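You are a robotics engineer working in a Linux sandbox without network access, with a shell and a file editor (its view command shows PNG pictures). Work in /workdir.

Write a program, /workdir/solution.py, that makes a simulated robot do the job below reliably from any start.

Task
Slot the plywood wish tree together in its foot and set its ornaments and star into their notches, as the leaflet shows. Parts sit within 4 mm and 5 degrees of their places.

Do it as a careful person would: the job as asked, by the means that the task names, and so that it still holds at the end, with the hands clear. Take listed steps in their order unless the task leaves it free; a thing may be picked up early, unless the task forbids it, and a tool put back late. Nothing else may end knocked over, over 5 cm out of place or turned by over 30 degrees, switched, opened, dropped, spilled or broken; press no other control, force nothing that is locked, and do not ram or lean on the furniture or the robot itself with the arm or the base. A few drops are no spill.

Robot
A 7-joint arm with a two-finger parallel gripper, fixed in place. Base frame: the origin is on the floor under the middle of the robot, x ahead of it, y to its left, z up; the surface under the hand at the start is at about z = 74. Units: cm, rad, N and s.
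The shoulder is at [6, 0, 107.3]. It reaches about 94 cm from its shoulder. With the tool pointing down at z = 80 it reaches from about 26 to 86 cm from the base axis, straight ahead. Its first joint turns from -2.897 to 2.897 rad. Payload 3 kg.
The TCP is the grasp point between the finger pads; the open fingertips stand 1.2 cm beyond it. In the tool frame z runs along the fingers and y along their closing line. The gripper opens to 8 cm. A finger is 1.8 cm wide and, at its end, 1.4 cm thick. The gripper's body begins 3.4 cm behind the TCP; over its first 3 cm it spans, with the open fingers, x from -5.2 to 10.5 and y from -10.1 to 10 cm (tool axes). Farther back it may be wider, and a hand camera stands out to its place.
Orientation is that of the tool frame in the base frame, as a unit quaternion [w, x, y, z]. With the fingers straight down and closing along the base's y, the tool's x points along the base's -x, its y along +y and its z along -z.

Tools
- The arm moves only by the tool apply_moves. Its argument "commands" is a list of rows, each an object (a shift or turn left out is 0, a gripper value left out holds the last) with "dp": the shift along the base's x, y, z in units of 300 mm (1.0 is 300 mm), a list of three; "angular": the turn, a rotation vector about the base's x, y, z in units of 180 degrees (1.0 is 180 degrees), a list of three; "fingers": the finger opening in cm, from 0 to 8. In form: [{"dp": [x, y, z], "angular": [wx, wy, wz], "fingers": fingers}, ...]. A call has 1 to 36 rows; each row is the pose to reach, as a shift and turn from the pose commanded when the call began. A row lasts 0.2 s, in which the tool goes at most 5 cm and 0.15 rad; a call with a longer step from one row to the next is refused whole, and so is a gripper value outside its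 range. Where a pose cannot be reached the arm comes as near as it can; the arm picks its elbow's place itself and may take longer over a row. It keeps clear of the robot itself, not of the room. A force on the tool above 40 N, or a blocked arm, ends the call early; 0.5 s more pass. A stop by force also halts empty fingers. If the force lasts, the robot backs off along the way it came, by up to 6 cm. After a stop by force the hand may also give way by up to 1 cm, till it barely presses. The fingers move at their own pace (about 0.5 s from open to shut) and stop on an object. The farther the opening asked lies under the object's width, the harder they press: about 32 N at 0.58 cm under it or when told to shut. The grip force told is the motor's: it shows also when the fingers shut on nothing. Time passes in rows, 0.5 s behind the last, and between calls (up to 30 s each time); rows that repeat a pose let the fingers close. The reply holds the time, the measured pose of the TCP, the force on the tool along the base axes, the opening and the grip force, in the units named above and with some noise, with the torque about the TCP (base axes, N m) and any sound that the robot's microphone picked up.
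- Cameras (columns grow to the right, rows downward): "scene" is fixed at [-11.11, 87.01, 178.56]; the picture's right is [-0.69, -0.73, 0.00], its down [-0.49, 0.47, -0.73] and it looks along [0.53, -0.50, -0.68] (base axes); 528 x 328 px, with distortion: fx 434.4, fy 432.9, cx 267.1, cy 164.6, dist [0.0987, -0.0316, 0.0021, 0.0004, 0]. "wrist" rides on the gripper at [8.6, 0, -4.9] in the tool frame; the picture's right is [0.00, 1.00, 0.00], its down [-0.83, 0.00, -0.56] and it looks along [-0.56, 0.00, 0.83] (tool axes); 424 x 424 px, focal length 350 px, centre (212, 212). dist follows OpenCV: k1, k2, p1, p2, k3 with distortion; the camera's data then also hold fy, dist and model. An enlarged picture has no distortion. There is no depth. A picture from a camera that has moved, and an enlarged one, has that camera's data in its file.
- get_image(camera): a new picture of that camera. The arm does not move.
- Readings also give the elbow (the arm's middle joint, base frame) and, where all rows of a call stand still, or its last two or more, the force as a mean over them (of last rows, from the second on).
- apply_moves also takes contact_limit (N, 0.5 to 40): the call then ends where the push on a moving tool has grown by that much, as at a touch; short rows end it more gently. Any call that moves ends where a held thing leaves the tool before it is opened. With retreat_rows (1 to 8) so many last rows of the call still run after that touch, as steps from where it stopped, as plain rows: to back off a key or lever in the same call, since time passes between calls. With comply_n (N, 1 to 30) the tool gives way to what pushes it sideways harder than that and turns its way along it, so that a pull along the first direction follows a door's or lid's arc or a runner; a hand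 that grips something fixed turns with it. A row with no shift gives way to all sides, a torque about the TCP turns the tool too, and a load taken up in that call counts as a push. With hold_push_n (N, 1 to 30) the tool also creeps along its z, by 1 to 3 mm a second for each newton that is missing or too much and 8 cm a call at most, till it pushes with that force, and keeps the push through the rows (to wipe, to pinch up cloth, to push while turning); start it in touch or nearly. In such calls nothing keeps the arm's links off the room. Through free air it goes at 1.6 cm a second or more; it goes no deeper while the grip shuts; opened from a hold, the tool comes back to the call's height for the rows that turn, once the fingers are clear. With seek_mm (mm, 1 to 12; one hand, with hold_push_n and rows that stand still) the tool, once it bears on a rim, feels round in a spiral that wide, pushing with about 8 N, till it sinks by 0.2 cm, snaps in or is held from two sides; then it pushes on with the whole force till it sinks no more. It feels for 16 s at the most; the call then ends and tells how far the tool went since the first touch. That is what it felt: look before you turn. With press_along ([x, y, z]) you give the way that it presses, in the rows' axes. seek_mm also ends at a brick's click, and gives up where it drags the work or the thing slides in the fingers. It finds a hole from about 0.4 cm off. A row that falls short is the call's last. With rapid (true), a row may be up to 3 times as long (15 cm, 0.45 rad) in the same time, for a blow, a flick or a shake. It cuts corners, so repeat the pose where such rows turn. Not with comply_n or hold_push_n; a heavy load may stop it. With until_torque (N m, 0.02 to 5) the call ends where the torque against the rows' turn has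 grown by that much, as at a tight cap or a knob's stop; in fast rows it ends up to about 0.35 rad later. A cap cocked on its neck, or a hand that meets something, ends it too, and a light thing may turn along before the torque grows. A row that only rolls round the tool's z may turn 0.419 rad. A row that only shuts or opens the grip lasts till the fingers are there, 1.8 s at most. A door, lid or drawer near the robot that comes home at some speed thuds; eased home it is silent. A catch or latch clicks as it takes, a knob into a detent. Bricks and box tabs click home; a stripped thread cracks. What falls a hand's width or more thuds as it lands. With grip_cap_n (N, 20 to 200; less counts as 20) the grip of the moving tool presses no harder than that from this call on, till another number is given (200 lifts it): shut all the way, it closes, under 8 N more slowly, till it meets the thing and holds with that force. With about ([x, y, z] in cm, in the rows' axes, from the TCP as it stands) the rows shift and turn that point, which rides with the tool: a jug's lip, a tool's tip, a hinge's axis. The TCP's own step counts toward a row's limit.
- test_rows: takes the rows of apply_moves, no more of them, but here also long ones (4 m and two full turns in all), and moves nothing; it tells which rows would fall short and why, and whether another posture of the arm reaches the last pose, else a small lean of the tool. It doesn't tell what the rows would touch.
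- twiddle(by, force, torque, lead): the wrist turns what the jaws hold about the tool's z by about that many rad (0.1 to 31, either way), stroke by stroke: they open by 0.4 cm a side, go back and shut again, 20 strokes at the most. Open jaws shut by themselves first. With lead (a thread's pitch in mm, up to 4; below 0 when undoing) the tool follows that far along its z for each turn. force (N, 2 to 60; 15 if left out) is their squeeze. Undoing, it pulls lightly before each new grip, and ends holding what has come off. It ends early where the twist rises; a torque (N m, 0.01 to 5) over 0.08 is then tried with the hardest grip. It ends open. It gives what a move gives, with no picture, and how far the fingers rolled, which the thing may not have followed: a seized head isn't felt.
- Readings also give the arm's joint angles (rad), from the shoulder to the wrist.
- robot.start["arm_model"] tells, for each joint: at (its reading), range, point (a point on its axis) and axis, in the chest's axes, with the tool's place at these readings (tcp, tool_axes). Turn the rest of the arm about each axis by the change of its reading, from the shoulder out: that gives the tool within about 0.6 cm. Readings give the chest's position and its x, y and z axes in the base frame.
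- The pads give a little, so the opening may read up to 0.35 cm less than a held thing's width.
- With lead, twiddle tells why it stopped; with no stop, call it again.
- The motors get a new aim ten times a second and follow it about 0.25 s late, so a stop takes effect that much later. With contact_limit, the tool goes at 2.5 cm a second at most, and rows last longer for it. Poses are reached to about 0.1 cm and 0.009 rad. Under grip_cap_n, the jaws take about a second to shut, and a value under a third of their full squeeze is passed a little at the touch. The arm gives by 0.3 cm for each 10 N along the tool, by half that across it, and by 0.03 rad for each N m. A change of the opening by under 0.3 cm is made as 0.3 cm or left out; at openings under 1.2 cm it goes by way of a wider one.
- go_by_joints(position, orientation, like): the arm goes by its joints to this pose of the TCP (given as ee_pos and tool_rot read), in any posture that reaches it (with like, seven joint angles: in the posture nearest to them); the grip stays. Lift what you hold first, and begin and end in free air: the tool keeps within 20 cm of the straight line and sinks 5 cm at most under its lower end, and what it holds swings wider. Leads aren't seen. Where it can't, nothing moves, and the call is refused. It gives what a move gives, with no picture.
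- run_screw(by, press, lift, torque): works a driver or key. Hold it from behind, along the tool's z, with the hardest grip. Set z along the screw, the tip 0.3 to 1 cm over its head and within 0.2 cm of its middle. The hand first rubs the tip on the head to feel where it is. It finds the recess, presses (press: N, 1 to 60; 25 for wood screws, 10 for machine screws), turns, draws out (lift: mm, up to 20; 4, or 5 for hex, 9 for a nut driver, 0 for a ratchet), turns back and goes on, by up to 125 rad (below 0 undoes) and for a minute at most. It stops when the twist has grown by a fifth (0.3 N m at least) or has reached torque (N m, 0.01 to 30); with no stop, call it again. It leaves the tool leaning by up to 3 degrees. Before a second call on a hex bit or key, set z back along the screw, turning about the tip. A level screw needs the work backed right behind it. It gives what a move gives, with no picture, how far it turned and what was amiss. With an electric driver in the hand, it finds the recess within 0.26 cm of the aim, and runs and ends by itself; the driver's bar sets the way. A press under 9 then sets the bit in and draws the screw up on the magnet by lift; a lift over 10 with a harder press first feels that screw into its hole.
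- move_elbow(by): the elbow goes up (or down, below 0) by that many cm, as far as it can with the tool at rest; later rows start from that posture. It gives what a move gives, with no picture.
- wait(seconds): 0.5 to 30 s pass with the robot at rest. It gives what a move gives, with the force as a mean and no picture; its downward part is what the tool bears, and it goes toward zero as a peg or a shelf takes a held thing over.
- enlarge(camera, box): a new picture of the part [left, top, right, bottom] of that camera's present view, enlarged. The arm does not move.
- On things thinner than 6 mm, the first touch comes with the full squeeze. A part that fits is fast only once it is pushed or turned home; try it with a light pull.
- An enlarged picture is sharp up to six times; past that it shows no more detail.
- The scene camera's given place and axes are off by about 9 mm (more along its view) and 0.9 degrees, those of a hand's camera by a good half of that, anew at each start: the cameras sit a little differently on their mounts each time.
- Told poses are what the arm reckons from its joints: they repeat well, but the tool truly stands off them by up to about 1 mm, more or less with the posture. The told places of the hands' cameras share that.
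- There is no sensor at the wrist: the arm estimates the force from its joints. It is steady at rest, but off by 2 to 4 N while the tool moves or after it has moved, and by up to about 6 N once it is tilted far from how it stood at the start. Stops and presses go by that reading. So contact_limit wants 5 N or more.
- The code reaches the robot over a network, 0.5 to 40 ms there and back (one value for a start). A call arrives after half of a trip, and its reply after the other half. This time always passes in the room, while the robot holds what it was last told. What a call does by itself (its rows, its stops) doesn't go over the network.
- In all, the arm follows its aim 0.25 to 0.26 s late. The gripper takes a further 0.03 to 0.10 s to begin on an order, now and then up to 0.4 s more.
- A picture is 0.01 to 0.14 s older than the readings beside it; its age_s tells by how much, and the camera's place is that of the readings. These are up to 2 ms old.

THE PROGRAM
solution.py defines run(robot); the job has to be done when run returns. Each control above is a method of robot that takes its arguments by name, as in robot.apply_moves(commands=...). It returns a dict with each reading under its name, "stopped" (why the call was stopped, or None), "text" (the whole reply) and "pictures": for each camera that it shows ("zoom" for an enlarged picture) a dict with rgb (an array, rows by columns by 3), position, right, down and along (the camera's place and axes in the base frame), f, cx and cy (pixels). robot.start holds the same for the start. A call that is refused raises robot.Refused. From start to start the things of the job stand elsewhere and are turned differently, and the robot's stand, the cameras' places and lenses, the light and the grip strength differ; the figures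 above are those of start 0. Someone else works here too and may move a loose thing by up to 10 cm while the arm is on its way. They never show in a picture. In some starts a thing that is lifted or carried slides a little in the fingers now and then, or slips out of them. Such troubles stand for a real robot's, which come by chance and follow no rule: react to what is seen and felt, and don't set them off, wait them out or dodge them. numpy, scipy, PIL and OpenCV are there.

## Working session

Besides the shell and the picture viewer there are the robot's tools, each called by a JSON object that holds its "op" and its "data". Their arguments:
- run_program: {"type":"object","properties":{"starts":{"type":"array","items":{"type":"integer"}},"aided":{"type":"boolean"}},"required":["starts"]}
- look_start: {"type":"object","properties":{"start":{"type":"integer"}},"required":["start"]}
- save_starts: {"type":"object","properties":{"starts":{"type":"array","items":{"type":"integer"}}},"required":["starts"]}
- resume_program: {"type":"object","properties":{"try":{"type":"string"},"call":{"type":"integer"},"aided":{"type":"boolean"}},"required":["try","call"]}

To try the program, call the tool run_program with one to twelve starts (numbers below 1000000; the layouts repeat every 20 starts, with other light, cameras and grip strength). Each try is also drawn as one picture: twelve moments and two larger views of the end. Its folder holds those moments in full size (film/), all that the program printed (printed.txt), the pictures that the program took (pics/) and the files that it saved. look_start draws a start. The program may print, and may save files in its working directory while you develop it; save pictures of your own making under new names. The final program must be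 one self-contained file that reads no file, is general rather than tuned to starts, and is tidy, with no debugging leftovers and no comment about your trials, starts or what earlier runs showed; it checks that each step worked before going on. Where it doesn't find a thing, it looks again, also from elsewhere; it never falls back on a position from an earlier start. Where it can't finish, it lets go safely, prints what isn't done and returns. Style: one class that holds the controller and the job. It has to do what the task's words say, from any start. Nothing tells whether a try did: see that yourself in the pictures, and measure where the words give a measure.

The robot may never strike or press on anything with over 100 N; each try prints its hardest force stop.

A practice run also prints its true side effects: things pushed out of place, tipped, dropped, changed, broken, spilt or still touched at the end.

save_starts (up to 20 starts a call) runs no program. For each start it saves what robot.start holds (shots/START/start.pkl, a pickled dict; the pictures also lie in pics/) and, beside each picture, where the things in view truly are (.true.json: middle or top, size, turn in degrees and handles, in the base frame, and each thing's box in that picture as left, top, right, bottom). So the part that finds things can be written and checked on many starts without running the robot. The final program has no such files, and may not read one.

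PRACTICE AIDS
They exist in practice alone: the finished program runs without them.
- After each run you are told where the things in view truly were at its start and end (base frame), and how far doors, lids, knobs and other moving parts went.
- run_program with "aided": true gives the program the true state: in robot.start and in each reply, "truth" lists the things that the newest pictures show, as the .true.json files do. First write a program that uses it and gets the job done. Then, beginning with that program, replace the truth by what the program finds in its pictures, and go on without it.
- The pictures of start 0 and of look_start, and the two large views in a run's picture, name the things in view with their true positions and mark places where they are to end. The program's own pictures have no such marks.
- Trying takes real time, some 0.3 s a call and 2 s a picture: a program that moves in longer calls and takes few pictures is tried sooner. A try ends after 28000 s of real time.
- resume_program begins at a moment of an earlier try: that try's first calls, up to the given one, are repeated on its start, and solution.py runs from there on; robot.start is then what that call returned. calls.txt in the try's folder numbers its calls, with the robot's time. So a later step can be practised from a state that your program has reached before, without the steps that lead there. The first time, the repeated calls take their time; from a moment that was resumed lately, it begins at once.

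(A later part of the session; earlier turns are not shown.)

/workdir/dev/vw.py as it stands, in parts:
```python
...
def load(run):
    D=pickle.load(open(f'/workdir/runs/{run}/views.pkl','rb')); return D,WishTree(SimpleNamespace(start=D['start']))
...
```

```bash
cd /workdir/dev; cat p2_vision.py
```

```text
    # ------------------------------------------------------------------ seeing

    def camera_pose(self, picture):
        axes = np.c_[picture['right'], picture['down'], picture['along']]
        return pose(picture['position'], Rotation.from_matrix(axes).as_matrix())

    def make_view(self, picture):
        """A wrist picture with what is needed to measure in it."""
        camera = self.camera_pose(picture)
        tool = camera @ inverse(self.camera_in_tool)
        rgb = cv2.GaussianBlur(picture['rgb'].astype(np.float32), (0, 0), 0.6)
        return SimpleNamespace(rgb=rgb, camera=camera, tool=tool, f=picture['f'],
                               centre=np.array([picture['cx'], picture['cy']]) - 0.5,
                               fingers=self.fingers(tool, self.reading['width']))

    def fingers(self, tool, opening):
        side = pose((0, opening / 2, 0), [[0, 0, 1], [1, 0, 0], [0, 1, 0]])
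        return [SimpleNamespace(shape=FINGER, pose=tool @ turn('z', angle) @ side) for angle in (0, np.pi)]

    def eye(self, view):
        return view.camera @ self.camera_error

    def project(self, view, points):
        seen = apply(inverse(self.eye(view)), points)
        return view.centre + view.f * seen[..., :2] / np.maximum(seen[..., 2:], 0.1)

    def rays(self, view, pixels):
        return np.c_[(pixels - view.centre) / view.f, np.ones(len(pixels))] @ self.eye(view)[:3, :3].T

    def visible(self, view, points, own):
        """Which points lie in the picture with no other known thing in front of them."""
        pixels = self.project(view, points)
        seen = ((pixels > 5) & (pixels < np.array(view.rgb.shape[1::-1]) - 6)).all(1)
        for other in self.things + view.fingers:
            if other is not own:
                local = inverse(other.pose)
                origin = apply(local, self.eye(view)[:3, 3])
                ray = apply(local, points) - origin
                for level in (-other.shape.half, 0, other.shape.half):
                    share = (level - origin[2]) / (ray[:, 2] + 1e-9)
                    crossing = origin + np.clip(share, 0, 1)[:, None] * ray
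                    seen &= (share < 0) | (share > 1) | (outline_distance(other.shape, crossing) > 0.04)
        return seen

    def codes(self, view):
        """The view's colour codes less those of the table."""
        codes = colour_code(view.rgb) - np.append(self.table_tint, 0).astype(np.float32)
        table = np.abs(codes[..., :2]).max(-1) < 0.05
        codes[..., 2] -= np.median(codes[table, 2] if table.mean() > 0.1 else codes[..., 2])
        return codes

    def find_edges(self, thing, view, reach):
        """Looks up to `reach` to both sides of the thing's outline for the edge of its face.

        Gives the outline points in sight, their normals in the picture, the edge's offset along
        these in pixels (NaN where there is none) and the pixels per cm; None if too little shows.
        """
        shape = thing.shape
        sight = apply(inverse(thing.pose), self.eye(view)[:3, 3]) - shape.centre
        if abs(sight[2]) < 0.2 * np.linalg.norm(sight):
            return None

        def on_face(points):
            return apply(thing.pose, np.c_[points, np.full(len(points), np.sign(sight[2]) * shape.half)])

        inner = on_face(shape.inner[thin_out(len(shape.inner), 300)])
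        inner = inner[self.visible(view, inner, thing)]
        chosen = np.flatnonzero(self.visible(view, on_face(shape.rim - 0.08 * shape.normals), thing))
        if len(inner) < 8 or len(chosen) < 15:
            return None
        chosen = chosen[thin_out(len(chosen), 300)]
        rim, normals = shape.rim[chosen], shape.normals[chosen]
        points = on_face(rim)
        pixels = self.project(view, points)
        along = self.project(view, on_face(rim + 0.01 * normals[:, ::-1] * (-1, 1))) - pixels
        along /= np.linalg.norm(along, axis=1, keepdims=True) + 1e-9
        outward = along[:, ::-1] * (1, -1) * -np.sign(sight[2])
        scale = view.f / np.linalg.norm(sight)

        colour, tolerance = map(np.array, COLOURS[thing.kind])
        codes = colour_code(sample(view.rgb, self.project(view, inner)[None])[0])
        fitting = likeness(codes[:, :2] - self.table_tint, colour[:2], tolerance[:2]) > 0.15
        if fitting.mean() < 0.25:
            return points, outward, np.full(len(points), np.nan), scale
        colour = np.median(codes[fitting], axis=0)

        span = max(reach * scale, 2.5)
        step = max(1.0, span / 16)
        offsets = np.arange(-np.ceil(span / step) - 3, np.ceil(span / step) + 4) * step
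        line = pixels[:, None] + offsets[:, None] * outward[:, None]
        profile = np.mean([sample(view.rgb, line + side * along[:, None]) for side in (-1, 0, 1)], axis=0)
        codes = colour_code(profile)
        alike = likeness(codes, colour, tolerance * (1, 1, 1.5))
        change = (((codes[:, 4:-2] - codes[:, 2:-4]) / tolerance) ** 2).sum(-1)
        score = ((alike[:, :-6] + alike[:, 1:-5]) / 2 * change / (change + 1.5)
                 * (1 - 0.3 * np.abs(offsets[3:-3]) / span))
        best = score.argmax(1)

        window = profile[np.arange(len(best))[:, None], best[:, None] + np.arange(1, 7)]
        opponent = window @ np.array([[1, 0, 0.12], [-1, 1, 0.12], [0, -1, 0.12]])
        departure = np.linalg.norm(opponent - opponent[:, :1], axis=-1)
        departure /= departure.max(1, keepdims=True) + 1e-6
        after = np.maximum((departure > 0.5).argmax(1), 1)
        low, high = (departure[np.arange(len(best)), after + k] for k in (-1, 0))
        found = offsets[best + after] + step * (0.5 - low) / np.maximum(high - low, 1e-6)
        return points, outward, np.where(score.max(1) > 0.12, found, np.nan), scale

    def fit(self, group, views, freedom, axes=np.eye(3), reach=0.8):
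        """Moves the things, as one body, till their outlines lie on the edges in the views.

        Gives the share of the visible outline that was matched.
        """
        pivot = apply(group[0].pose, group[0].shape.centre)
        frame = np.kron(np.eye(2), axes)
        stiffness = frame @ np.diag(np.power(freedom, -2.0)) @ frame.T
        moved, quality = np.zeros(6), 0.0
        for span in np.maximum(reach * np.array([1, 1, 0.6, 0.35, 0.2, 0.1, 0.05]), 0.06):
            rows, shown = [np.zeros((0, 9))], 0
            for view in views:
                eye = self.eye(view)
                for edges in filter(None, (self.find_edges(thing, view, span) for thing in group)):
                    points, outward, miss, scale = edges
                    seen = apply(inverse(eye), points)
                    slope = np.c_[outward, -(outward * seen[:, :2]).sum(1) / seen[:, 2]]
                    slope = slope @ eye[:3, :3].T * view.f / seen[:, 2:]
                    limits = np.tile([max(0.4, 0.012 * scale), span * scale], (len(miss), 1))
                    rows.append(np.c_[slope, np.cross(points - pivot, slope), miss, limits][np.isfinite(miss)])
                    shown += len(miss)
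            rows = np.vstack(rows)
            if len(rows) < 12:
                return 0.0
            slopes, (misses, noise, window) = rows[:, :6], rows[:, 6:].T
            step = np.zeros(6)
            for narrowing in (0.6, 0.4, 0.25, 0.15):
                width = np.maximum(2 * noise, narrowing * window)
                weighted = slopes.T * 0.15 / noise ** 2 / (1 + ((misses - slopes @ step) / width) ** 2) ** 2
                step = np.linalg.solve(weighted @ slopes + stiffness, weighted @ misses - stiffness @ moved)
            motion = pose(pivot + step[:3], rotation_matrix(step[3:])) @ pose(-pivot)
            moved, pivot = moved + step, pivot + step[:3]
            for thing in group:
                thing.pose = motion @ thing.pose
            quality = (np.abs(misses - slopes @ step) < 3 * noise).sum() / shown
        return quality

    def solve_camera(self, foot, sightings):
        """Finds how the camera truly sits on the hand from the foot's pose as seen from several sides."""
        start = pose(foot.pose[:3, 3]) @ turn('z', bearing(foot.pose[:3, 0]))

        def unpack(x):
            return pose(x[:3], rotation_matrix(x[3:6])), shifted(start, x[6:9]) @ turn('z', x[9])

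        def misfit(x):
            error, place = unpack(x)
            gaps = [inverse(place) @ camera @ error @ seen for camera, seen in sightings]
            return np.concatenate([x[:6] / (0.6, 0.6, 1.2, 0.01, 0.01, 0.01), [place[2, 3] - self.table - 1.3],
                                   *(np.r_[gap[:3, 3] / 0.06, rotation_vector(gap) / 0.002] for gap in gaps)])

        solution = least_squares(misfit, np.zeros(10), loss='soft_l1', f_scale=2)
        self.camera_error, foot.pose = unpack(solution.x)
        self.table = foot.pose[2, 3] - foot.shape.half
        return np.sqrt(np.mean(solution.fun ** 2))

    def guess_poses(self, kind, view, resting, near=None, taken=()):
        """Poses at which the kind's outline covers its colour in the view, the best first."""
        shape, eye = SHAPES[kind], self.eye(view)[:3, 3]
        colour = likeness(self.codes(view), *COLOURS[kind]).astype(np.float32)
        for other in taken:
            rim = np.c_[other.shape.outline, np.zeros(len(other.shape.outline))]
            both = [self.project(view, apply(other.pose, rim + (0, 0, z * other.shape.half))) for z in (-1, 1)]
            cv2.fillPoly(colour, [np.clip(both[0], -999, 999).astype(np.int32)], 0)
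            cv2.fillPoly(colour, [np.clip(both[1], -999, 999).astype(np.int32)], 0)
        seeds = np.argwhere(cv2.blur(colour, (3, 3)) > 0.6)[:, ::-1]
        if len(seeds) < 20:
            return []
        random = np.random.default_rng(0)
        rim = thin_out(len(shape.rim), 50)
        margin = min(0.25 + 0.03 * shape.radius, 0.6) * shape.normals[rim]
        probes = np.vstack([shape.rim[rim] - margin, shape.inner[thin_out(len(shape.inner), 30)],
                            shape.rim[rim] + margin]) - shape.centre[:2]
        signs = np.where(np.arange(len(probes)) < len(probes) - len(rim), 1 / 80, -1 / 65)
        low, high = np.array([(-np.inf, np.inf)] * 3 + list(resting)).T

        def place(guesses):
            turns = Rotation.from_euler('ZXZ', guesses[:, 2:5]).as_matrix()
            depth = ((shape.outline - shape.centre[:2]) @ turns[:, 2, :2].T).min(0)
            face = shape.half * np.where(turns[:, 2, 2] > 0.8, 1, 0)
            height = self.table + guesses[:, 5] - depth + shape.half * np.abs(turns[:, 2, 2]) + face
            rays = self.rays(view, guesses[:, :2])
            centres = eye + rays * ((height - eye[2]) / np.minimum(rays[:, 2], -0.02))[:, None]
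            return turns, centres

        count = 20000 if resting is FALLEN else 6000
        guesses = np.c_[seeds[random.integers(len(seeds), size=count)], random.uniform(-np.pi, np.pi, count),
                        random.uniform(low[3:], high[3:], (count, 3))]
        if resting is FALLEN:
            guesses[::2, 3] *= 0.15
        for spread in (1, 0.6, 0.35, 0.2, 0):
            turns, centres = place(guesses)
            points = centres[:, None] + probes @ turns[:, :, :2].transpose(0, 2, 1)
            scores = sample(colour, self.project(view, points)) @ signs
            if near is not None:
                scores -= np.linalg.norm(centres[:, :2] - near[0][:2], axis=1) > near[1]
            order = np.argsort(-scores)
            if spread:
                cells = np.round(np.c_[centres[:, :2] / shape.radius * 3, guesses[:, 2] + guesses[:, 4]][order])
                kept = order[np.sort(np.unique(cells, axis=0, return_index=True)[1])[:40]]
                pixel = 0.15 * shape.radius * view.f / np.linalg.norm(centres[kept] - eye, axis=1)
                jitter = np.c_[pixel, pixel, np.tile([0.2, 0.15, 0.2, 0.5], (len(kept), 1))] * spread
                trials = guesses[kept] + jitter * random.normal(size=(60, len(kept), 6))
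                guesses = np.clip(np.vstack([guesses[kept], *trials]), low, high)
        poses = []
        for k in order[scores[order] > max(0.15, 0.6 * scores.max())][:600]:
            facing = np.sign(turns[k, :, 2] @ (eye - centres[k]))
            found = pose(centres[k], turns[k]) @ pose(-shape.centre - (0, 0, facing * shape.half))
            if all(np.linalg.norm(centres[k] - centre) > 0.5 * shape.radius
                   or abs(turns[k, :, 0] @ across) < 0.9 for _, centre, across in poses):
                poses.append((found, centres[k], turns[k, :, 0]))
        return [found for found, _, _ in poses[:4]]

    def detect(self, kind, view, resting, near=None):
        """The best match of the kind in the view that is not a thing known already, or None."""
        freedom = FREE if resting is FALLEN else UPRIGHT if resting is STANDING else ON_TABLE
        taken = [thing for thing in self.things if COLOURS.get(thing.kind) == COLOURS[kind]]
        best = None
        for guess in self.guess_poses(kind, view, resting, near, taken):
            thing = SimpleNamespace(kind=kind, shape=SHAPES[kind], pose=guess)
            thing.quality = self.fit([thing], [view], freedom, reach=0.25 + 0.05 * thing.shape.radius)
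            rim = apply(thing.pose, np.c_[thing.shape.rim, np.full(len(thing.shape.rim), thing.shape.half)])
            if self.visible(view, rim, thing).mean() > 0.45 and (best is None or thing.quality > best.quality):
                best = thing
        return best
```

```bash
cd /workdir/dev; cat p3_job.py; cat tail.py; cat vw.py
```

```text
    # ------------------------------------------------------------------ looking about

    def snap(self, *things, margin=1.5):
        """A wrist picture, enlarged to show the things."""
        box = 0, 0, 424, 424
        if things:
            start = self.robot.start['pictures']['wrist']
            lens = SimpleNamespace(camera=self.tool() @ self.camera_in_tool, f=start['f'],
                                   centre=np.array([start['cx'], start['cy']]))
            points = np.vstack([apply(thing.pose, thing.shape.cloud[::7]) for thing in things])
            pixels = np.clip(self.project(lens, points), 0, 424)
            distance = np.linalg.norm(points - lens.camera[:3, 3], axis=1).mean()
            side = int(np.clip(np.ptp(pixels, axis=0).max() + 2 * margin * lens.f / distance, 85, 424))
            left, top = np.clip((pixels.min(0) + pixels.max(0) - side) / 2, 0, 424 - side).astype(int).tolist()
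            box = left, top, left + side, top + side
        if box[2] - box[0] > 400:
            return self.make_view(self.robot.get_image(camera='wrist')['pictures']['wrist'])
        return self.make_view(self.robot.enlarge(camera='wrist', box=list(box))['pictures']['zoom'])

    def look_at(self, point, heading, pitch, distance):
        """Brings the camera to look at the point, from as near the wanted side as is free."""
        load = None if self.held is None else apply(self.in_hand, self.held.shape.cloud)
        toward_front = np.sign(wrap(self.azimuth(point) - heading))
        for swing, steeper, farther in sorted(product((0, 0.25, 0.5, 0.9), (0, 0.2, -0.2), (0, 6, 14)),
                                              key=lambda change: np.abs(change) @ (4, 3, 0.1)):
            axes = turn('z', heading + toward_front * swing) @ turn('y', CAMERA_PITCH + steeper - pitch) @ DOWNWARD
            camera = axes @ self.camera_in_tool
            tool = shifted(axes, point - (distance + farther) * camera[:3, 2] - camera[:3, 3])
            if self.clearance(tool, 8, self.held, load) > 2.5 and self.posture(tool) is not None:
                if self.held is None and self.opening < 8:
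                    self.set_fingers(8)
                return self.travel(tool)
        raise RuntimeError('found no place to look from')

    def facing(self, direction, point):
        """The heading along or against the direction that looks away from the robot at the point."""
        ahead = self.azimuth(point) + 0.15
        return ahead + wrap(2 * (bearing(direction) - ahead)) / 2

    def lookouts(self, middle):
        """Pictures of the table from high up, ever farther to both sides of an azimuth."""
        for azimuth in middle + 0.5 * np.array([0, 1, -1, 2, -2, 3, -3, 4, -4]):
            if abs(azimuth) < 2.1:
                place = pose(self.shoulder * (1, 1, 0)) @ turn('z', azimuth) @ pose((38, 0, self.table + 44))
                if self.aim[2, 3] < place[2, 3] - 1 and not self.things:
                    self.move(shifted(self.aim, UP * (place - self.aim)[2, 3]), pace=4)
                self.travel(place @ turn('y', -0.1) @ DOWNWARD)
                view = self.snap()
                if self.table_tint is None:
                    codes = colour_code(view.rgb).reshape(-1, 3)
                    self.table_tint = np.median(codes[(codes > (0.06, 0.06, 4.2)).all(1), :2], axis=0)
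                yield view

    def of_kind(self, *kinds):
        return [thing for thing in self.things if thing.kind in kinds]

    def forget(self, *things):
        self.things = [thing for thing in self.things if not any(thing is other for other in things)]

    def best_match(self, kind, views, resting, near=None, least=0.65):
        matches = [self.detect(kind, view, resting, near) for view in views]
        return max((m for m in matches if m and m.quality > least), key=lambda m: m.quality, default=None)

    def measure_foot(self, foot, view):
        """Fits the foot, taking care that its long slot is not mistaken for the short one."""
        trials = [SimpleNamespace(kind='foot', shape=foot.shape, pose=foot.pose @ turn('z', angle))
                  for angle in (0, np.pi / 2)]
        self.forget(foot)
        for trial in trials:
            self.fit([trial], [view], FREE, reach=1.5)
            trial.quality = self.fit([trial], [view], FREE, reach=0.3)
        self.things.append(foot)
        return max(trials, key=lambda trial: trial.quality)

    def calibrate(self, foot):
        """Looks at the foot from several sides to place both it and the camera exactly."""
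        sightings = []
        for swing, pitch, distance in ((0, 0.6, 28), (0.8, 0.8, 28), (0, 0.1, 28), (-0.7, 0.8, 28), (0, 1.1, 26)):
            self.look_at(foot.pose[:3, 3] + UP, self.azimuth(foot.pose[:3, 3]) + swing, pitch, distance)
            view = self.snap(foot, margin=2.5)
            seen = self.measure_foot(foot, view)
            if seen.quality < 0.75:
                return False
            if sightings and seen.pose[:3, 0] @ foot.pose[:3, 0] < 0:
                seen.pose = seen.pose @ turn('z', np.pi)
            foot.pose = seen.pose
            sightings.append((view.camera, inverse(self.eye(view)) @ seen.pose))
        return self.solve_camera(foot, sightings) < 2

    def add_panel(self, panel):
        across = turn('z', bearing(panel.pose[:3, 0]))
        holder = SimpleNamespace(kind='holder', shape=SHAPES['holder'],
                                 pose=pose((*panel.pose[:2, 3], self.table + 1.2)) @ across)
        self.things += [panel, holder]

    def wanted(self, kind):
        return sum(seat.kind == kind for step in self.steps for seat in step) - len(self.of_kind(kind))

    def read_rack(self, hint):
        """Looks at a rack from its front and notes it and the ornaments that stand in it."""
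        middle = hint.pose[:3, 3]
        self.look_at(middle + UP, self.facing(hint.pose[:3, 1], middle), 0.85, 33)
        view = self.snap()
        racks = [self.best_match(kind, [view], FLAT, (middle, 8)) for kind in ('long_rack', 'short_rack')]
        rack = max(filter(None, racks), key=lambda match: match.quality, default=None)
        if rack:
            self.things.append(rack)
            view = self.snap(rack)
            for kind in ('ball', 'bell', 'star', 'parcel'):
                for _ in range(self.wanted(kind)):
                    near = rack.pose[:3, 3], rack.shape.radius
                    self.things += filter(None, [self.best_match(kind, [view], STANDING, near)])

    def survey(self):
        """Finds the foot, the leaflet and the parts in their holders and racks."""
        for view in self.lookouts(self.azimuth(self.aim[:3, 3])):
            foot = self.best_match('foot', [view], FLAT, (self.shoulder, 100), least=0.7)
            if foot:
                break
        else:
            raise RuntimeError('the foot is not to be seen')
        self.things.append(foot)
        views = list(islice(self.lookouts(self.azimuth(foot.pose[:3, 3])), 3))
        self.things += filter(None, [self.best_match('leaflet', views, LEANING, (foot.pose[:3, 3], 45))])
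        for kind in ('light', 'dark'):
            panel = self.best_match(kind, views, STANDING, (self.shoulder, 100))
            if panel:
                self.add_panel(panel)
        if not self.calibrate(foot):
            raise RuntimeError('the foot did not stay where it was seen')
        for thing in self.of_kind('leaflet'):
            self.fit([thing], views, ON_TABLE, reach=1.5)
        for view in views:
            for _ in range(2):
                hint = self.best_match('short_rack', [view], FLAT, (self.shoulder, 100), least=0.7)
                if hint:
                    self.read_rack(hint)

    # ------------------------------------------------------------------ the tree

    def seats(self):
        return [seat for step in self.steps for seat in step]

    def tree(self):
        return self.of_kind('foot') + [seat.part for seat in self.seats() if seat.part]

    def seat_pose(self, seat):
        return self.of_kind(seat.bearer)[0].pose @ seat.offset

    def misfit(self, seat, part):
        """How far the part is off its seat, in cm and rad."""
        off = inverse(self.seat_pose(seat)) @ part.pose
        off = off @ OTHER_FACE if off[0, 0] < 0 else off
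        return np.linalg.norm(apply(off, part.shape.centre) - part.shape.centre), np.linalg.norm(rotation_vector(off))

    def inspect(self, toward=None):
        """Measures the tree and each thing on it, looking in between two branches."""
        foot = self.of_kind('foot')[0]
        middle = foot.pose[:3, 3]
        ahead = self.azimuth(middle) + 0.1
        wanted = ahead if toward is None else toward + 0.2 * np.sign(wrap(ahead - toward))
        heading = wanted + wrap(4 * (bearing(foot.pose[:3, 0]) + np.pi / 4 - wanted)) / 4
        self.look_at(middle + 7 * UP, heading, 0.9, 31)
        view = self.snap(*self.tree())
        if self.fit(self.tree(), [view], ON_TABLE, reach=1.2) < 0.5:
            raise RuntimeError('the tree is not where it was')
        for thing in self.tree()[:3]:
            before = thing.pose
            if self.fit([thing], [view], (0.3, 0.3, 0.1, 0.02, 0.02, 0.03), reach=0.4) < 0.5:
                thing.pose = before
        return view

    def turn_path(self, angle, shift):
        """Motions of the tree that turn it about its middle; it slides easily only while it turns."""
        middle = self.of_kind('foot')[0].pose[:3, 3]
        count = int(abs(angle) / 0.06) + 4
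        angles = angle * (1 - np.cos(np.arange(1, count + 1) * np.pi / count)) / 2
        return [pose(middle + shift * min(1, 3.5 * abs(a) / (np.linalg.norm(shift) + 1e-9))) @ turn('z', a)
                @ pose(-middle) for a in angles]

    def plan_turn(self, angle):
        """The hold and the motions that turn the tree with the most room, or None."""
        tree = self.tree()
        handle = tree[:3][-1]
        others = [thing for thing in self.things if not any(thing is member for member in tree)]
        cloud = np.vstack([apply(thing.pose, thing.shape.cloud[::3]) for thing in tree])
        cloud = cloud[np.linalg.norm(cloud[:, :2] - tree[0].pose[:2, 3], axis=1) > 6.5]
        shifts = [np.zeros(3)] + [length * turn('z', a)[:3, 0] for length in (1.5, 3, 4.5)
                                  for a in np.arange(8) * np.pi / 4]

        def room(shift):
            least = min(self.gap(apply(motion, cloud), np.zeros(len(cloud)), others)
                        for motion in self.turn_path(angle, shift)[1::3])
            return min(least, 0.8) - 0.05 * np.linalg.norm(shift)

        for shift in sorted(shifts, key=room, reverse=True)[:4]:
            path = self.turn_path(angle, shift)
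            for grip, face in product(GRIPS[handle.kind][:3], (np.eye(4), OTHER_FACE)):
                tools = [motion @ handle.pose @ face @ grip.tool for motion in [np.eye(4)] + path]
                headings = [self.stance(tool)[6] for tool in tools]
                if np.abs(np.diff(headings)).max() < 1 and all(
                        self.posture(tool) is not None and self.clearance(tool, grip.opening, handle) > 0.2
                        for tool in [tools[0] @ pose((0, 0, -4)), tools[-1] @ pose((0, 0, -4))] + tools[::5]):
                    return handle, grip, face, shift
        return None

    def turn_tree(self, angle):
        plan = self.plan_turn(angle)
        if plan is None:
            return False
        handle, grip, face, shift = plan
        self.approach(handle, grip, face, self.tree())
        start, tree = self.aim, self.tree()
        poses = [thing.pose for thing in tree]
        try:
            self.close_on(handle, grip)
            self.follow([motion @ start for motion in self.turn_path(angle, shift)])
        finally:
            for thing, before in zip(tree, poses):
                thing.pose = self.aim @ inverse(start) @ before
            self.let_go(grip)
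        self.inspect()
        return True

    # ------------------------------------------------------------------ choosing

    def holds(self, part):
        """The grips, each with the face of the part it comes from, that the part can be taken with."""
        for grip, face in product(GRIPS[part.kind], (np.eye(4), OTHER_FACE)):
            tool = part.pose @ face @ grip.tool
            poses = tool, tool @ pose((0, 0, -2)), tool @ pose((0, 0, -4)), shifted(tool, 2.5 * UP)
            if (all(self.clearance(p, grip.opening, part) > 0.08 for p in poses)
                    and all(self.posture(p) is not None for p in poses)):
                yield grip, face

    def way_in(self, seat, part, tool_on_part, opening):
        """The seat's pose, turned to the side from which a part so held can be set in, or None."""
        ways = []
        for face in (np.eye(4), OTHER_FACE):
            place = self.seat_pose(seat) @ face
            tool = place @ tool_on_part
            poses = tool, shifted(tool, seat.rise * UP), tool @ pose((0, 0, -4))
            if (all(self.clearance(p, opening, part) > 0.3 for p in poses)
                    and all(self.posture(p) is not None for p in poses)):
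                ways.append((abs(self.stance(tool)[6] - self.azimuth(tool[:3, 3]) - 0.3), place))
        return min(ways, key=lambda way: way[0])[1] if ways else None

    def choices(self, seats, holds):
        """For each seat that can be filled as the tree stands: the seat, the part and its hold."""
        for seat in seats:
            for part, grip, face in holds:
                if part.kind == seat.kind and self.way_in(seat, part, grip.tool, grip.opening) is not None:
                    yield seat, part, grip, face
                    break

    def choose(self, seats):
        """Picks what to set next, and turns the tree first if none of the seats is in reach."""
        tree = self.tree()
        loose = [part for part in self.of_kind(*(seat.kind for seat in seats))
                 if not any(part is member for member in tree)]
        holds = [(part, grip, face) for part in loose for grip, face in self.holds(part)]
        holds.sort(key=lambda hold: [grip is hold[1] for grip in GRIPS[hold[0].kind]].index(True))
        if not holds:
            raise RuntimeError('no part for this step can be gripped')
        choice = next(self.choices(seats, holds), None)
        if choice or len(tree) < 2:
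            return choice
        poses, ranked = [thing.pose for thing in tree], []
        for angle in np.arange(-12, 13) * np.pi / 12:
            for thing, before in zip(tree, poses):
                thing.pose = self.turn_path(angle, np.zeros(3))[-1] @ before
            ranked.append((len(list(self.choices(seats, holds))), angle))
        for thing, before in zip(tree, poses):
            thing.pose = before
        counts = np.array([count for count, _ in ranked])
        steady = np.minimum(counts, np.minimum(np.r_[counts[-2], counts[:-1]], np.r_[counts[1:], counts[1]]))
        for k in np.argsort([0.3 * abs(angle) for _, angle in ranked] - counts - steady):
            if counts[k] and self.turn_tree(ranked[k][1]):
                break
        return None

    # ------------------------------------------------------------------ handling

    def lose(self, part):
        self.forget(part)
        self.held = None
        raise RuntimeError(f'the {part.kind} slipped out of the fingers')

    def approach(self, part, grip, face, group):
        """Stops short of the part, measures it from there and puts the open fingers round it."""
        for _ in range(3):
            tool = part.pose @ face @ grip.tool
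            self.opening = float(grip.opening)
            self.travel(tool @ pose((0, 0, -4)), then=[tool, shifted(tool, 2.5 * UP)])
            if self.fit(group, [self.snap(part)], UPRIGHT, reach=1.0) < 0.55:
                raise RuntimeError(f'the {part.kind} is not where it was')
            off = inverse(tool) @ part.pose @ face @ grip.tool
            if np.linalg.norm(off[:3, 3]) < 0.6 and np.linalg.norm(rotation_vector(off)) < 0.08:
                break
        tool = tool @ off
        self.move(tool @ pose((0, 0, -3)))
        self.move(tool)

    def close_on(self, part, grip):
        self.set_fingers(0)
        if abs(self.reading['width'] - grip.width) > 0.45:
            self.let_go(grip)
            raise RuntimeError(f'the fingers did not close on the {part.kind} as they should')

    def let_go(self, grip):
        self.held = None
        self.set_fingers(grip.opening)
        self.move(self.aim @ pose((0, 0, -4)))

    def pick(self, part, grip, face):
        self.approach(part, grip, face, [part])
        self.close_on(part, grip)
        part.pose = part.pose @ face
        self.held, self.grip, self.in_hand = part, grip, inverse(self.tool()) @ part.pose
        self.move(shifted(self.aim, 2.5 * UP), pace=0.6)

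    def measure_held(self):
        """Measures how the part sits in the fingers."""
        view = self.snap(self.held, margin=0.8)
        self.held.pose = view.tool @ self.in_hand
        for reach in (0.5, 1.2):
            quality = self.fit([self.held], [view], IN_HAND, view.tool[:3, :3], reach)
            if quality > 0.7:
                self.in_hand = inverse(view.tool) @ self.held.pose
                return view
        raise RuntimeError(f'the {self.held.kind} is not seen in the fingers')

    def lower(self, place, rise):
        """Lowers the held part toward the place till it meets something; gives the height left."""
        tool, trim, lag = place @ inverse(self.in_hand), np.zeros(3), None
        height = rise
        while True:
            self.move(shifted(tool, trim + height * UP), pace=0.5, rest=2)
            off = (self.held.pose - place)[:3, 3]
            lag = off[2] - height if lag is None else lag
            if off[2] - height - lag > 0.22 or height < -0.6:
                return off[2]
            if height > rise - 1.2:
                trim -= 0.7 * off * (1, 1, 0)
            height -= 0.3

    def place(self, seat):
        part = self.held
        self.measure_held()
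        for _ in range(3):
            place = self.way_in(seat, part, inverse(self.in_hand), self.grip.opening)
            if place is None:
                raise RuntimeError(f'the {part.kind} cannot be set in as it is held')
            tool = place @ inverse(self.in_hand)
            self.travel(shifted(tool, (seat.rise + 0.7) * UP), then=[tool])
            self.measure_held()
            self.fit(self.tree(), [self.snap(*self.tree())], (1, 1, 0.15, 0.003, 0.003, 0.05), reach=0.6)
            place = self.way_in(seat, part, inverse(self.in_hand), self.grip.opening)
            if place is not None and np.abs(place @ inverse(self.in_hand) - tool)[:3, 3].max() < 0.4:
                break
        rise = seat.rise
        for x, z in ((0, 0), (0, 1), (0, -1), (0, 2), (0, -2), (2, 0), (-2, 0), (0, 3), (0, -3)):
            left = self.lower(place @ pose((0.08 * x, 0, 0.08 * z)), rise)
            if left < 0.4:
                break
            rise = left + 0.6
            self.move(shifted(self.aim, 1.0 * UP), pace=0.5)
            self.measure_held()
        else:
            self.move(shifted(self.aim, (seat.rise - left) * UP))
            raise RuntimeError(f'the {part.kind} does not go in')
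        self.move(shifted(self.aim, 0.15 * UP))
        heading = self.stance(self.aim)[6]
        self.let_go(self.grip)
        seat.part = part
        part.pose = place
        self.inspect(heading)
        quality = self.fit([part], [self.snap(part)], (0.5, 0.5, 0.5, 0.1, 0.1, 0.1), reach=0.5)
        distance, angle = self.misfit(seat, part)
        print(f'{part.kind}: {distance * 10:.1f} mm and {np.degrees(angle):.1f} degrees off its seat, {quality:.2f}')

    def run(self):
        self.survey()
        for step in self.steps:
            for _ in range(8):
                seats = [seat for seat in step if seat.part is None]
                if not seats:
                    break
                choice = self.choose(seats)
                if choice:
                    self.pick(*choice[1:])
                    self.place(choice[0])


def run(robot):
    WishTree(robot).run()


# ---- development logging
import pickle as _pk, time as _tm, traceback as _tb
np.set_printoptions(precision=2, suppress=True, linewidth=200)
class Dev(WishTree):
    def __init__(s, robot):
        s.f = open('log.txt', 'w'); s.n = 0; s.depth = 0; s.quiet = 0; s.views = []
        super().__init__(robot)
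    def log(s, *a):
        print('%4.0f' % s.reading['time'], ' ' * s.depth, *a, file=s.f, flush=True)
    def make_view(s, pic):
        v = super().make_view(pic); v.n = s.n; s.n += 1
        s.views.append(dict(pic=pic, width=s.reading['width'], things=[(t.kind, t.pose) for t in s.things], err=s.camera_error, tint=s.table_tint, table=s.table, fits=[]))
        return v
    def detect(s, kind, view, *a, **k):
        s.quiet += 1; r = super().detect(kind, view, *a, **k); s.quiet -= 1
        if r is not None and r.quality > 0.45: s.log('detect', kind, 'v%d' % view.n, '%.2f' % r.quality, r.pose[:3, 3])
        return r
    def fit(s, group, views, *a, **k):
        b = group[0].pose; q = super().fit(group, views, *a, **k)
        if not s.quiet:
            g = group[0]; c = g.shape.centre
            s.log('fit', g.kind + '+' * (len(group) > 1), 'v%d' % views[0].n, '%.2f' % q, g.pose[:3, 3], 'd', apply(g.pose, c) - apply(b, c), np.degrees(rotation_vector(g.pose @ inverse(b))))
            s.views[views[0].n]['fits'].append([(t.kind, t.pose) for t in group])
        return q
    def follow(s, poses, rest=1):
        try: super().follow(poses, rest)
        finally:
            r = s.reading
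            s.log('  at', np.array(r['ee_pos']), 'e', (s.tool() - poses[-1])[:3, 3], 'F', r['ft_force'], 'w', r['width'], *(['q', np.array(r['joint angles'])] if len(poses) > 6 else []), r['stopped'] or '')
    def in_reach(s, poses):
        reply = s.robot.test_rows(commands=s.rows([poses[k] for k in thin_out(len(poses), 30)]))
        if 'fall short' in reply['text']: s.log('TEST', reply['text'])
        return 'fall short' not in reply['text']
def _wrap(name):
    def f(s, *a, **k):
        s.log('>' + name, *[getattr(x, 'kind', None) or ('w%.1f/%.0f' % (x.width, np.degrees(np.arctan2(-x.tool[2, 2], -x.tool[1, 2]))) if hasattr(x, 'opening') else '%.2f' % x if isinstance(x, float) else '') for x in a]); s.depth += 1
        try:
            r = getattr(WishTree, name)(s, *a, **k)
            if isinstance(r, (float, bool, np.bool_)): s.log('<' + name, round(float(r), 2))
            return r
        except RuntimeError as e:
            s.log('!!', name, e); raise
        finally: s.depth -= 1
    setattr(Dev, name, f)
for _n in 'survey calibrate solve_camera read_rack inspect turn_tree pick place lower unwind search recover verify lay_down find_tree put_back'.split():
    if hasattr(WishTree, _n): _wrap(_n)
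def run(robot):
    d = Dev(robot)
    try: d.run()
    except Exception:
        print(_tb.format_exc()[-600:]); d.log(_tb.format_exc())
    _pk.dump(dict(views=d.views, start=robot.start, things=[(t.kind, t.pose) for t in d.things]), open('views.pkl', 'wb'))
import sys,pickle; sys.path.insert(0,'/workdir/dev')
from core import *
np.set_printoptions(precision=2,suppress=True,linewidth=200)
def load(run):
    D=pickle.load(open(f'/workdir/runs/{run}/views.pkl','rb')); return D,WishTree(SimpleNamespace(start=D['start']))
def th(k,p): return SimpleNamespace(kind=k,shape=SHAPES[k],pose=p)
def setup(D,w,n):
    e=D['views'][n]; w.reading=dict(w.reading,width=e['width']); w.camera_error=e['err']; w.table=e['table']; w.table_tint=e['tint'] if e['tint'] is not None else D['views'][-1]['tint']
    w.things=[th(*t) for t in e['things']]; v=w.make_view(e['pic']); fitted=[]
    for g in e['fits']:
        for k,p in g:
            c=[t for t in w.things if t.kind==k]; t=min(c,key=lambda t:np.linalg.norm((t.pose-p)[:3,3])) if c else th(k,p)
            t.pose=p
            if not any(t is x for x in fitted): fitted.append(t)
    return v,fitted
def draw(w,v,things,sc=1.4):
    im=cv2.resize(v.rgb.astype('u1'),None,fx=sc,fy=sc,interpolation=cv2.INTER_CUBIC)
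    for t in things:
        e=w.find_edges(t,v,0.08) if t.kind in COLOURS else None
        if e is None: continue
        for a,m in zip(w.project(v,e[0]),e[2]): cv2.circle(im,tuple(np.round((a+.5)*sc-.5).astype(int)),1,(0,255,255) if abs(m)<max(1.2,.036*e[3]) else (255,0,255),-1)
    return np.ascontiguousarray(im[...,::-1])
if __name__=='__main__':
    ims=[]
    for a in sys.argv[2:]:
        run,n=a.split(':') if ':' in a else (sys.argv[1],a); D,w=load(run); v,f=setup(D,w,int(n)); im=draw(w,v,f or w.things,1.2 if len(sys.argv)<6 else 0.95); cv2.putText(im,a,(3,14),0,.5,(0,255,255),1); ims.append(im)
    H=max(i.shape[0] for i in ims); W=max(i.shape[1] for i in ims); ims=[cv2.copyMakeBorder(i,0,H-i.shape[0],0,W-i.shape[1],0) for i in ims]
    n=min(4,len(ims))
    while len(ims)%n: ims.append(ims[0]*0)
    cv2.imwrite('/workdir/dev/m.png',np.vstack([np.hstack(ims[k:k+n]) for k in range(0,len(ims),n)]))
```

View /workdir/start0/pics/000_scene.png

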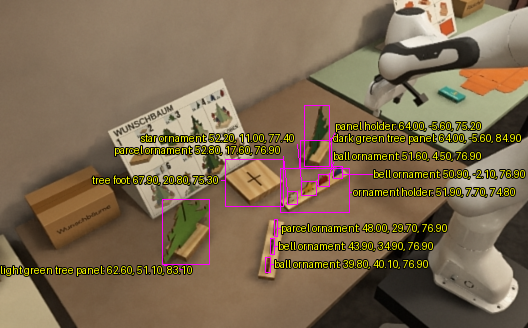

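```bash
cd /workdir; ls runs; ls runs/013_start5; grep -v '  at' runs/013_start5/log.txt | cut -c1-150 | tail -70
```

```text
002_start1
003_start2
004_start2
005_start0
006_start11
007_start0
008_start0
009_start0
010_start0
010_start16
010_start2
010_start3
010_start5
011_start5
012_start0
012_start1
012_start11
012_start15
012_start4
012_start6
012_start7
012_start9
013_start5
calls.txt
film
film.png
log.txt
pics
printed.txt
solution.py
views.pkl
  48    detect short_rack v12 0.64 [51.74 -1.31 74.73]
  48    detect ball v13 0.90 [51.64 -1.33 74.78]
  48    detect bell v13 0.67 [51.34 -7.71 75.31]
  48    detect star v13 0.90 [51.33  5.19 74.94]
  48    detect parcel v13 0.90 [51.19 11.77 74.82]
  48   detect short_rack v4 0.57 [ 70.97 -13.55  75.12]
  48   detect short_rack v4 0.57 [ 70.97 -13.55  75.12]
  48  >pick light w7.5/10 
  58   fit light v14 0.99 [71.97 40.88 74.74] d [-0.1  -0.42 -0.11] [-0.07  0.16 -0.01]
  65  >place light
  65   fit light v15 1.00 [71.97 40.87 77.19] d [ 0.04  0.02 -0.04] [0.   0.02 0.12]
  71   fit light v16 0.97 [71.49 12.36 77.94] d [-0.  0. -0.] [ 0.06 -0.08 -0.06]
  71   fit foot v17 1.00 [71.58 12.22 75.22] d [ 0.02 -0.01  0.03] [-0.03 -0.07  0.02]
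  71   >lower  2.30
  76    <lower 1.6
  77   fit light v18 0.97 [71.56 12.29 77.35] d [-0.01 -0.02  0.  ] [-0.2   0.13 -0.  ]
  77   >lower  2.20
  88    <lower -0.01
  94   >inspect 1.04
  97    fit foot+ v19 0.95 [71.49 12.22 75.24] d [-0.09 -0.01  0.02] [0.12 0.38 0.05]
  97    fit foot v19 0.97 [71.52 12.23 75.19] d [ 0.04  0.01 -0.05] [-0.1  -0.18 -0.05]
  97    fit light v19 0.94 [71.62 12.23 74.9 ] d [ 0.1   0.01 -0.04] [-0.04 -0.23 -0.17]
  97   fit light v20 0.94 [71.62 12.23 74.9 ] d [0.   0.   0.01] [ 0.01 -0.   -0.  ]
  97  >pick dark w2.2/-0 
 102   fit dark v21 0.97 [ 69.8  -17.36  74.69] d [-0.61 -0.05  0.09] [0.2  0.19 0.13]
 108  >place dark
 108   fit dark v22 0.96 [ 69.8  -17.38  77.19] d [0.04 0.05 0.02] [ 0.07 -0.16 -0.04]
 115   fit dark v23 0.97 [71.49 12.16 92.89] d [-0.  0.  0.] [-0.01 -0.02 -0.03]
 115   fit foot+ v24 0.66 [71.4  12.34 75.49] d [-0.13  0.11  0.3 ] [-0.06 -0.07  0.02]
 115   >lower  17.30
 156    <lower 7.08
 157   fit dark v25 0.94 [71.38 12.21 82.95] d [ 0.01  0.01 -0.01] [ 0.06 -0.03  0.03]
 157   >lower  7.68
 162    <lower 7.07
 163   fit dark v26 0.97 [71.29 12.33 82.95] d [ 0.  0. -0.] [-0.    0.   -0.01]
 163   >lower  7.67
 189    <lower 1.3
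 190   fit dark v27 0.97 [71.43 12.27 77.24] d [ 0.01  0.   -0.  ] [ 0.06 -0.01  0.01]
 190   >lower  1.90
 195    <lower 1.3
 197   fit dark v28 0.96 [71.29 12.35 77.18] d [ 0.09 -0.04  0.  ] [-0.22 -0.49  0.  ]
 197   >lower  1.90
 201    <lower 1.3
 203   fit dark v29 0.92 [71.5  12.19 77.18] d [-0.  0.  0.] [-0.01 -0.02 -0.  ]
 203   >lower  1.90
 207    <lower 1.33
 209   fit dark v30 0.87 [71.23 12.15 77.19] d [ 0.08  0.05 -0.  ] [ 0.3 -0.4 -0. ]
 209   >lower  1.93
 214    <lower 1.35
 215   fit dark v31 0.97 [71.36 12.3  77.17] d [-0.04 -0.09 -0.  ] [-0.45  0.21 -0.  ]
 215   >lower  1.95
 220    <lower 1.31
 221   fit dark v32 0.94 [71.24 12.36 77.2 ] d [ 0.07 -0.05  0.  ] [-0.24 -0.39  0.01]
 221   >lower  1.91
 226    <lower 1.32
 228   fit dark v33 0.97 [71.52 12.22 77.17] d [-0.  0.  0.] [-0.02  0.01 -0.  ]
 234   !! place the dark does not go in
 234  Traceback (most recent call last):
  File "solution.py", line 1083, in run
    try: d.run()
         ~~~~~^^
  File "solution.py", line 1028, in run
    self.place(choice[0])
    ~~~~~~~~~~^^^^^^^^^^^
  File "solution.py", line 1072, in f
    r = getattr(WishTree, name)(s, *a, **k)
  File "solution.py", line 1007, in place
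    raise RuntimeError(f'the {part.kind} does not go in')
RuntimeError: the dark does not go in
```

```bash
cd /workdir; python3 dev/vw.py 013_start5 19 23 24 27; ls shots | head -30; python3 -c "
import json
for f in ['shots/5/pics/000_scene.true.json']:
    try:
        d=json.load(open(f)); print(json.dumps(d)[:2500])
    except Exception as e: print(e)
"
```

```text
0
1
10
11
12
13
14
15
16
17
18
19
2
3
4
5
6
7
8
9
{"time_s": 0.0, "things": [{"name": "tree foot", "centre": [71.7, 12.2, 75.3], "size": [14.0, 14.0, 2.6], "yaw": 150.0, "tilt": 0, "foot_top_z": [74.0, 76.6], "box": [214, 164, 275, 213]}, {"name": "light green tree panel", "centre": [72.1, 40.8, 83.1], "size": [21.6, 0.6, 16.6], "yaw": -101.0, "tilt": 0, "foot_top_z": [74.8, 91.4], "box": [106, 197, 197, 266]}, {"name": "dark green tree panel", "centre": [69.9, -17.5, 84.9], "size": [21.6, 0.6, 20.3], "yaw": -124.0, "tilt": 0, "foot_top_z": [74.8, 95.1], "box": [280, 87, 347, 142]}, {"name": "ball ornament", "centre": [51.1, 36.5, 76.9], "size": [4.2, 0.6, 4.5], "yaw": -97.0, "tilt": 0, "foot_top_z": [74.7, 79.2], "box": [223, 275, 240, 294]}, {"name": "bell ornament", "centre": [50.3, 29.9, 76.9], "size": [4.2, 0.6, 4.5], "yaw": -97.0, "tilt": 0, "foot_top_z": [74.7, 79.2], "box": [247, 258, 262, 277]}, {"name": "parcel ornament", "centre": [49.4, 23.4, 76.9], "size": [3.4, 0.6, 4.4], "yaw": -97.0, "tilt": 0, "foot_top_z": [74.7, 79.1], "box": [271, 242, 284, 260]}, {"name": "parcel ornament", "centre": [51.5, 11.8, 76.9], "size": [3.4, 0.6, 4.4], "yaw": -88.0, "tilt": 0, "foot_top_z": [74.7, 79.1], "box": [296, 210, 306, 229]}, {"name": "star ornament", "centre": [51.7, 5.2, 77.4], "size": [5.9, 0.6, 5.5], "yaw": -88.0, "tilt": 0, "foot_top_z": [74.7, 80.2], "box": [309, 194, 324, 213]}, {"name": "ball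 ornament", "centre": [51.9, -1.4, 76.9], "size": [4.2, 0.6, 4.5], "yaw": -88.0, "tilt": 0, "foot_top_z": [74.7, 79.2], "box": [325, 184, 335, 199]}, {"name": "bell ornament", "centre": [52.2, -8.0, 76.9], "size": [4.2, 0.6, 4.5], "yaw": -88.0, "tilt": 0, "foot_top_z": [74.7, 79.2], "box": [338, 172, 347, 187]}, {"name": "ornament holder", "centre": [51.8, 1.9, 74.8], "size": [26.4, 4.5, 1.6], "yaw": -88.0, "tilt": 0, "foot_top_z": [74.0, 75.6], "box": [285, 173, 356, 239]}, {"name": "panel holder", "centre": [69.9, -17.5, 75.2], "size": [12.0, 7.0, 2.4], "yaw": -124.0, "tilt": 0, "foot_top_z": [74.0, 76.4], "box": [292, 134, 334, 155]}]}
```

View /workdir/dev/m.png

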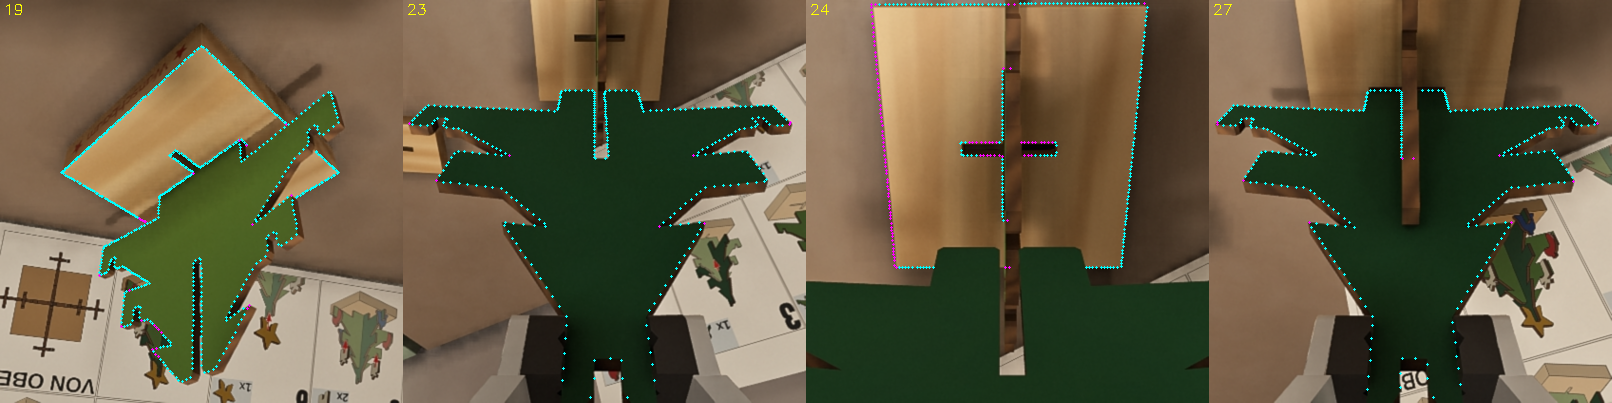

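```bash
cd /workdir; grep -n '' runs/013_start5/log.txt | sed -n '/>lower  2.30/,/<lower -0.01/p' | cut -c1-130 | sed 's/^[0-9]*: *//' | sed 's/  */ /g'; grep -n '' runs/013_start5/log.txt | sed -n '/^[0-9]*: 15[3-9]/p;/^[0-9]*: 16[0-9]/p' | cut -c1-130 | sed 's/^[0-9]*: *//' | sed 's/  */ /g'
```

```text
71 >lower 2.30
72 at [71.55 12.17 91.42] e [-0.02 0.03 -0.02] F [-0.4, -2.1, 1.8] w 7.49 
74 at [71.61 12.07 91.09] e [-0.02 -0.01 -0.05] F [0.2, -1.0, -0.2] w 7.49 
75 at [71.62 12.07 90.8 ] e [-0.02 -0.02 -0.04] F [-0.4, -2.7, -1.0] w 7.49 
76 at [71.64 12.1 90.74] e [-0.01 0. 0.2 ] F [-0.2, -2.1, 3.0] w 7.49 
76 <lower 1.6
77 at [71.63 12.1 91.51] e [-0.02 0. -0.03] F [0.7, -1.6, 0.0] w 7.49 
77 fit light v18 0.97 [71.56 12.29 77.35] d [-0.01 -0.02 0. ] [-0.2 0.13 -0. ]
77 >lower 2.20
78 at [71.55 12.06 91.32] e [ 0.02 -0. -0.02] F [0.0, -1.8, -2.3] w 7.49 
80 at [71.57 12.06 90.99] e [-0. 0. -0.05] F [0.7, -0.6, -1.0] w 7.49 
81 at [71.57 12.05 90.74] e [-0.03 -0.01 0. ] F [0.1, -0.7, 0.3] w 7.49 
82 at [71.6 12.05 90.38] e [-0.03 -0.01 -0.06] F [1.0, 0.0, -0.7] w 7.49 
83 at [71.63 12.08 90.13] e [-0.01 0.02 -0.01] F [0.3, -2.9, -0.9] w 7.49 
84 at [71.62 12.08 89.86] e [-0.02 0.02 0.02] F [1.2, -2.1, 0.2] w 7.49 
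85 at [71.61 12.12 89.52] e [-0.03 0.06 -0.02] F [-0.3, -1.2, -1.4] w 7.49 
86 at [71.62 12.1 89.18] e [-0.02 0.04 -0.06] F [1.9, -0.9, 0.2] w 7.49 
87 at [71.68 12.05 89.12] e [ 0.04 -0.01 0.18] F [0.9, -1.5, 5.0] w 7.49 
88 at [71.74 12.1 89.13] e [0.1 0.04 0.49] F [-0.6, -1.8, 10.4] w 7.49 
88 <lower -0.01
153 at [ 71.44 12.27 102.06] e [0.05 0.03 0.02] F [0.4, -0.4, -0.5] w 2.18 
154 at [ 71.44 12.28 101.72] e [ 0.05 0.04 -0.02] F [0.8, -0.7, 0.1] w 2.18 
156 at [ 71.4 12.24 101.72] e [ 0.01 -0. 0.28] F [1.3, -1.4, 4.8] w 2.18 
156 <lower 7.08
157 at [ 71.42 12.25 102.42] e [ 0.03 0.01 -0.02] F [1.3, -0.7, -1.2] w 2.18 
157 fit dark v25 0.94 [71.38 12.21 82.95] d [ 0.01 0.01 -0.01] [ 0.06 -0.03 0.03]
157 >lower 7.68
158 at [ 71.33 12.34 102.35] e [-0.01 0. 0.02] F [0.1, -1.2, -0.4] w 2.18 
160 at [ 71.31 12.36 102.02] e [-0.02 0.05 -0.01] F [0.8, -1.2, -1.6] w 2.18 
161 at [ 71.34 12.3 101.72] e [-0. 0.01 -0.01] F [0.9, -2.4, 0.6] w 2.18 
162 at [ 71.37 12.31 101.72] e [ 0.06 -0. 0.29] F [0.4, -1.5, 5.7] w 2.18 
162 <lower 7.07
163 at [ 71.34 12.33 102.4 ] e [ 0.03 0.02 -0.03] F [0.8, -1.5, 0.5] w 2.18 
163 fit dark v26 0.97 [71.29 12.33 82.95] d [ 0. 0. -0.] [-0. 0. -0.01]
163 >lower 7.67
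164 at [ 71.5 12.28 102.26] e [ 0.03 0.02 -0.06] F [-1.1, -2.0, -1.0] w 2.18 
166 at [ 71.45 12.23 101.99] e [ 0. -0. -0.03] F [0.5, -1.4, -1.1] w 2.18 
167 at [ 71.44 12.21 101.7 ] e [-0.01 -0.01 -0.02] F [1.7, -0.8, 0.9] w 2.18 
168 at [ 71.47 12.23 101.37] e [ 0.01 0.01 -0.05] F [2.3, -1.4, 0.0] w 2.18 
169 at [ 71.47 12.2 101.07] e [ 0.02 -0.03 -0.05] F [0.5, 0.0, -1.1] w 2.18 
```

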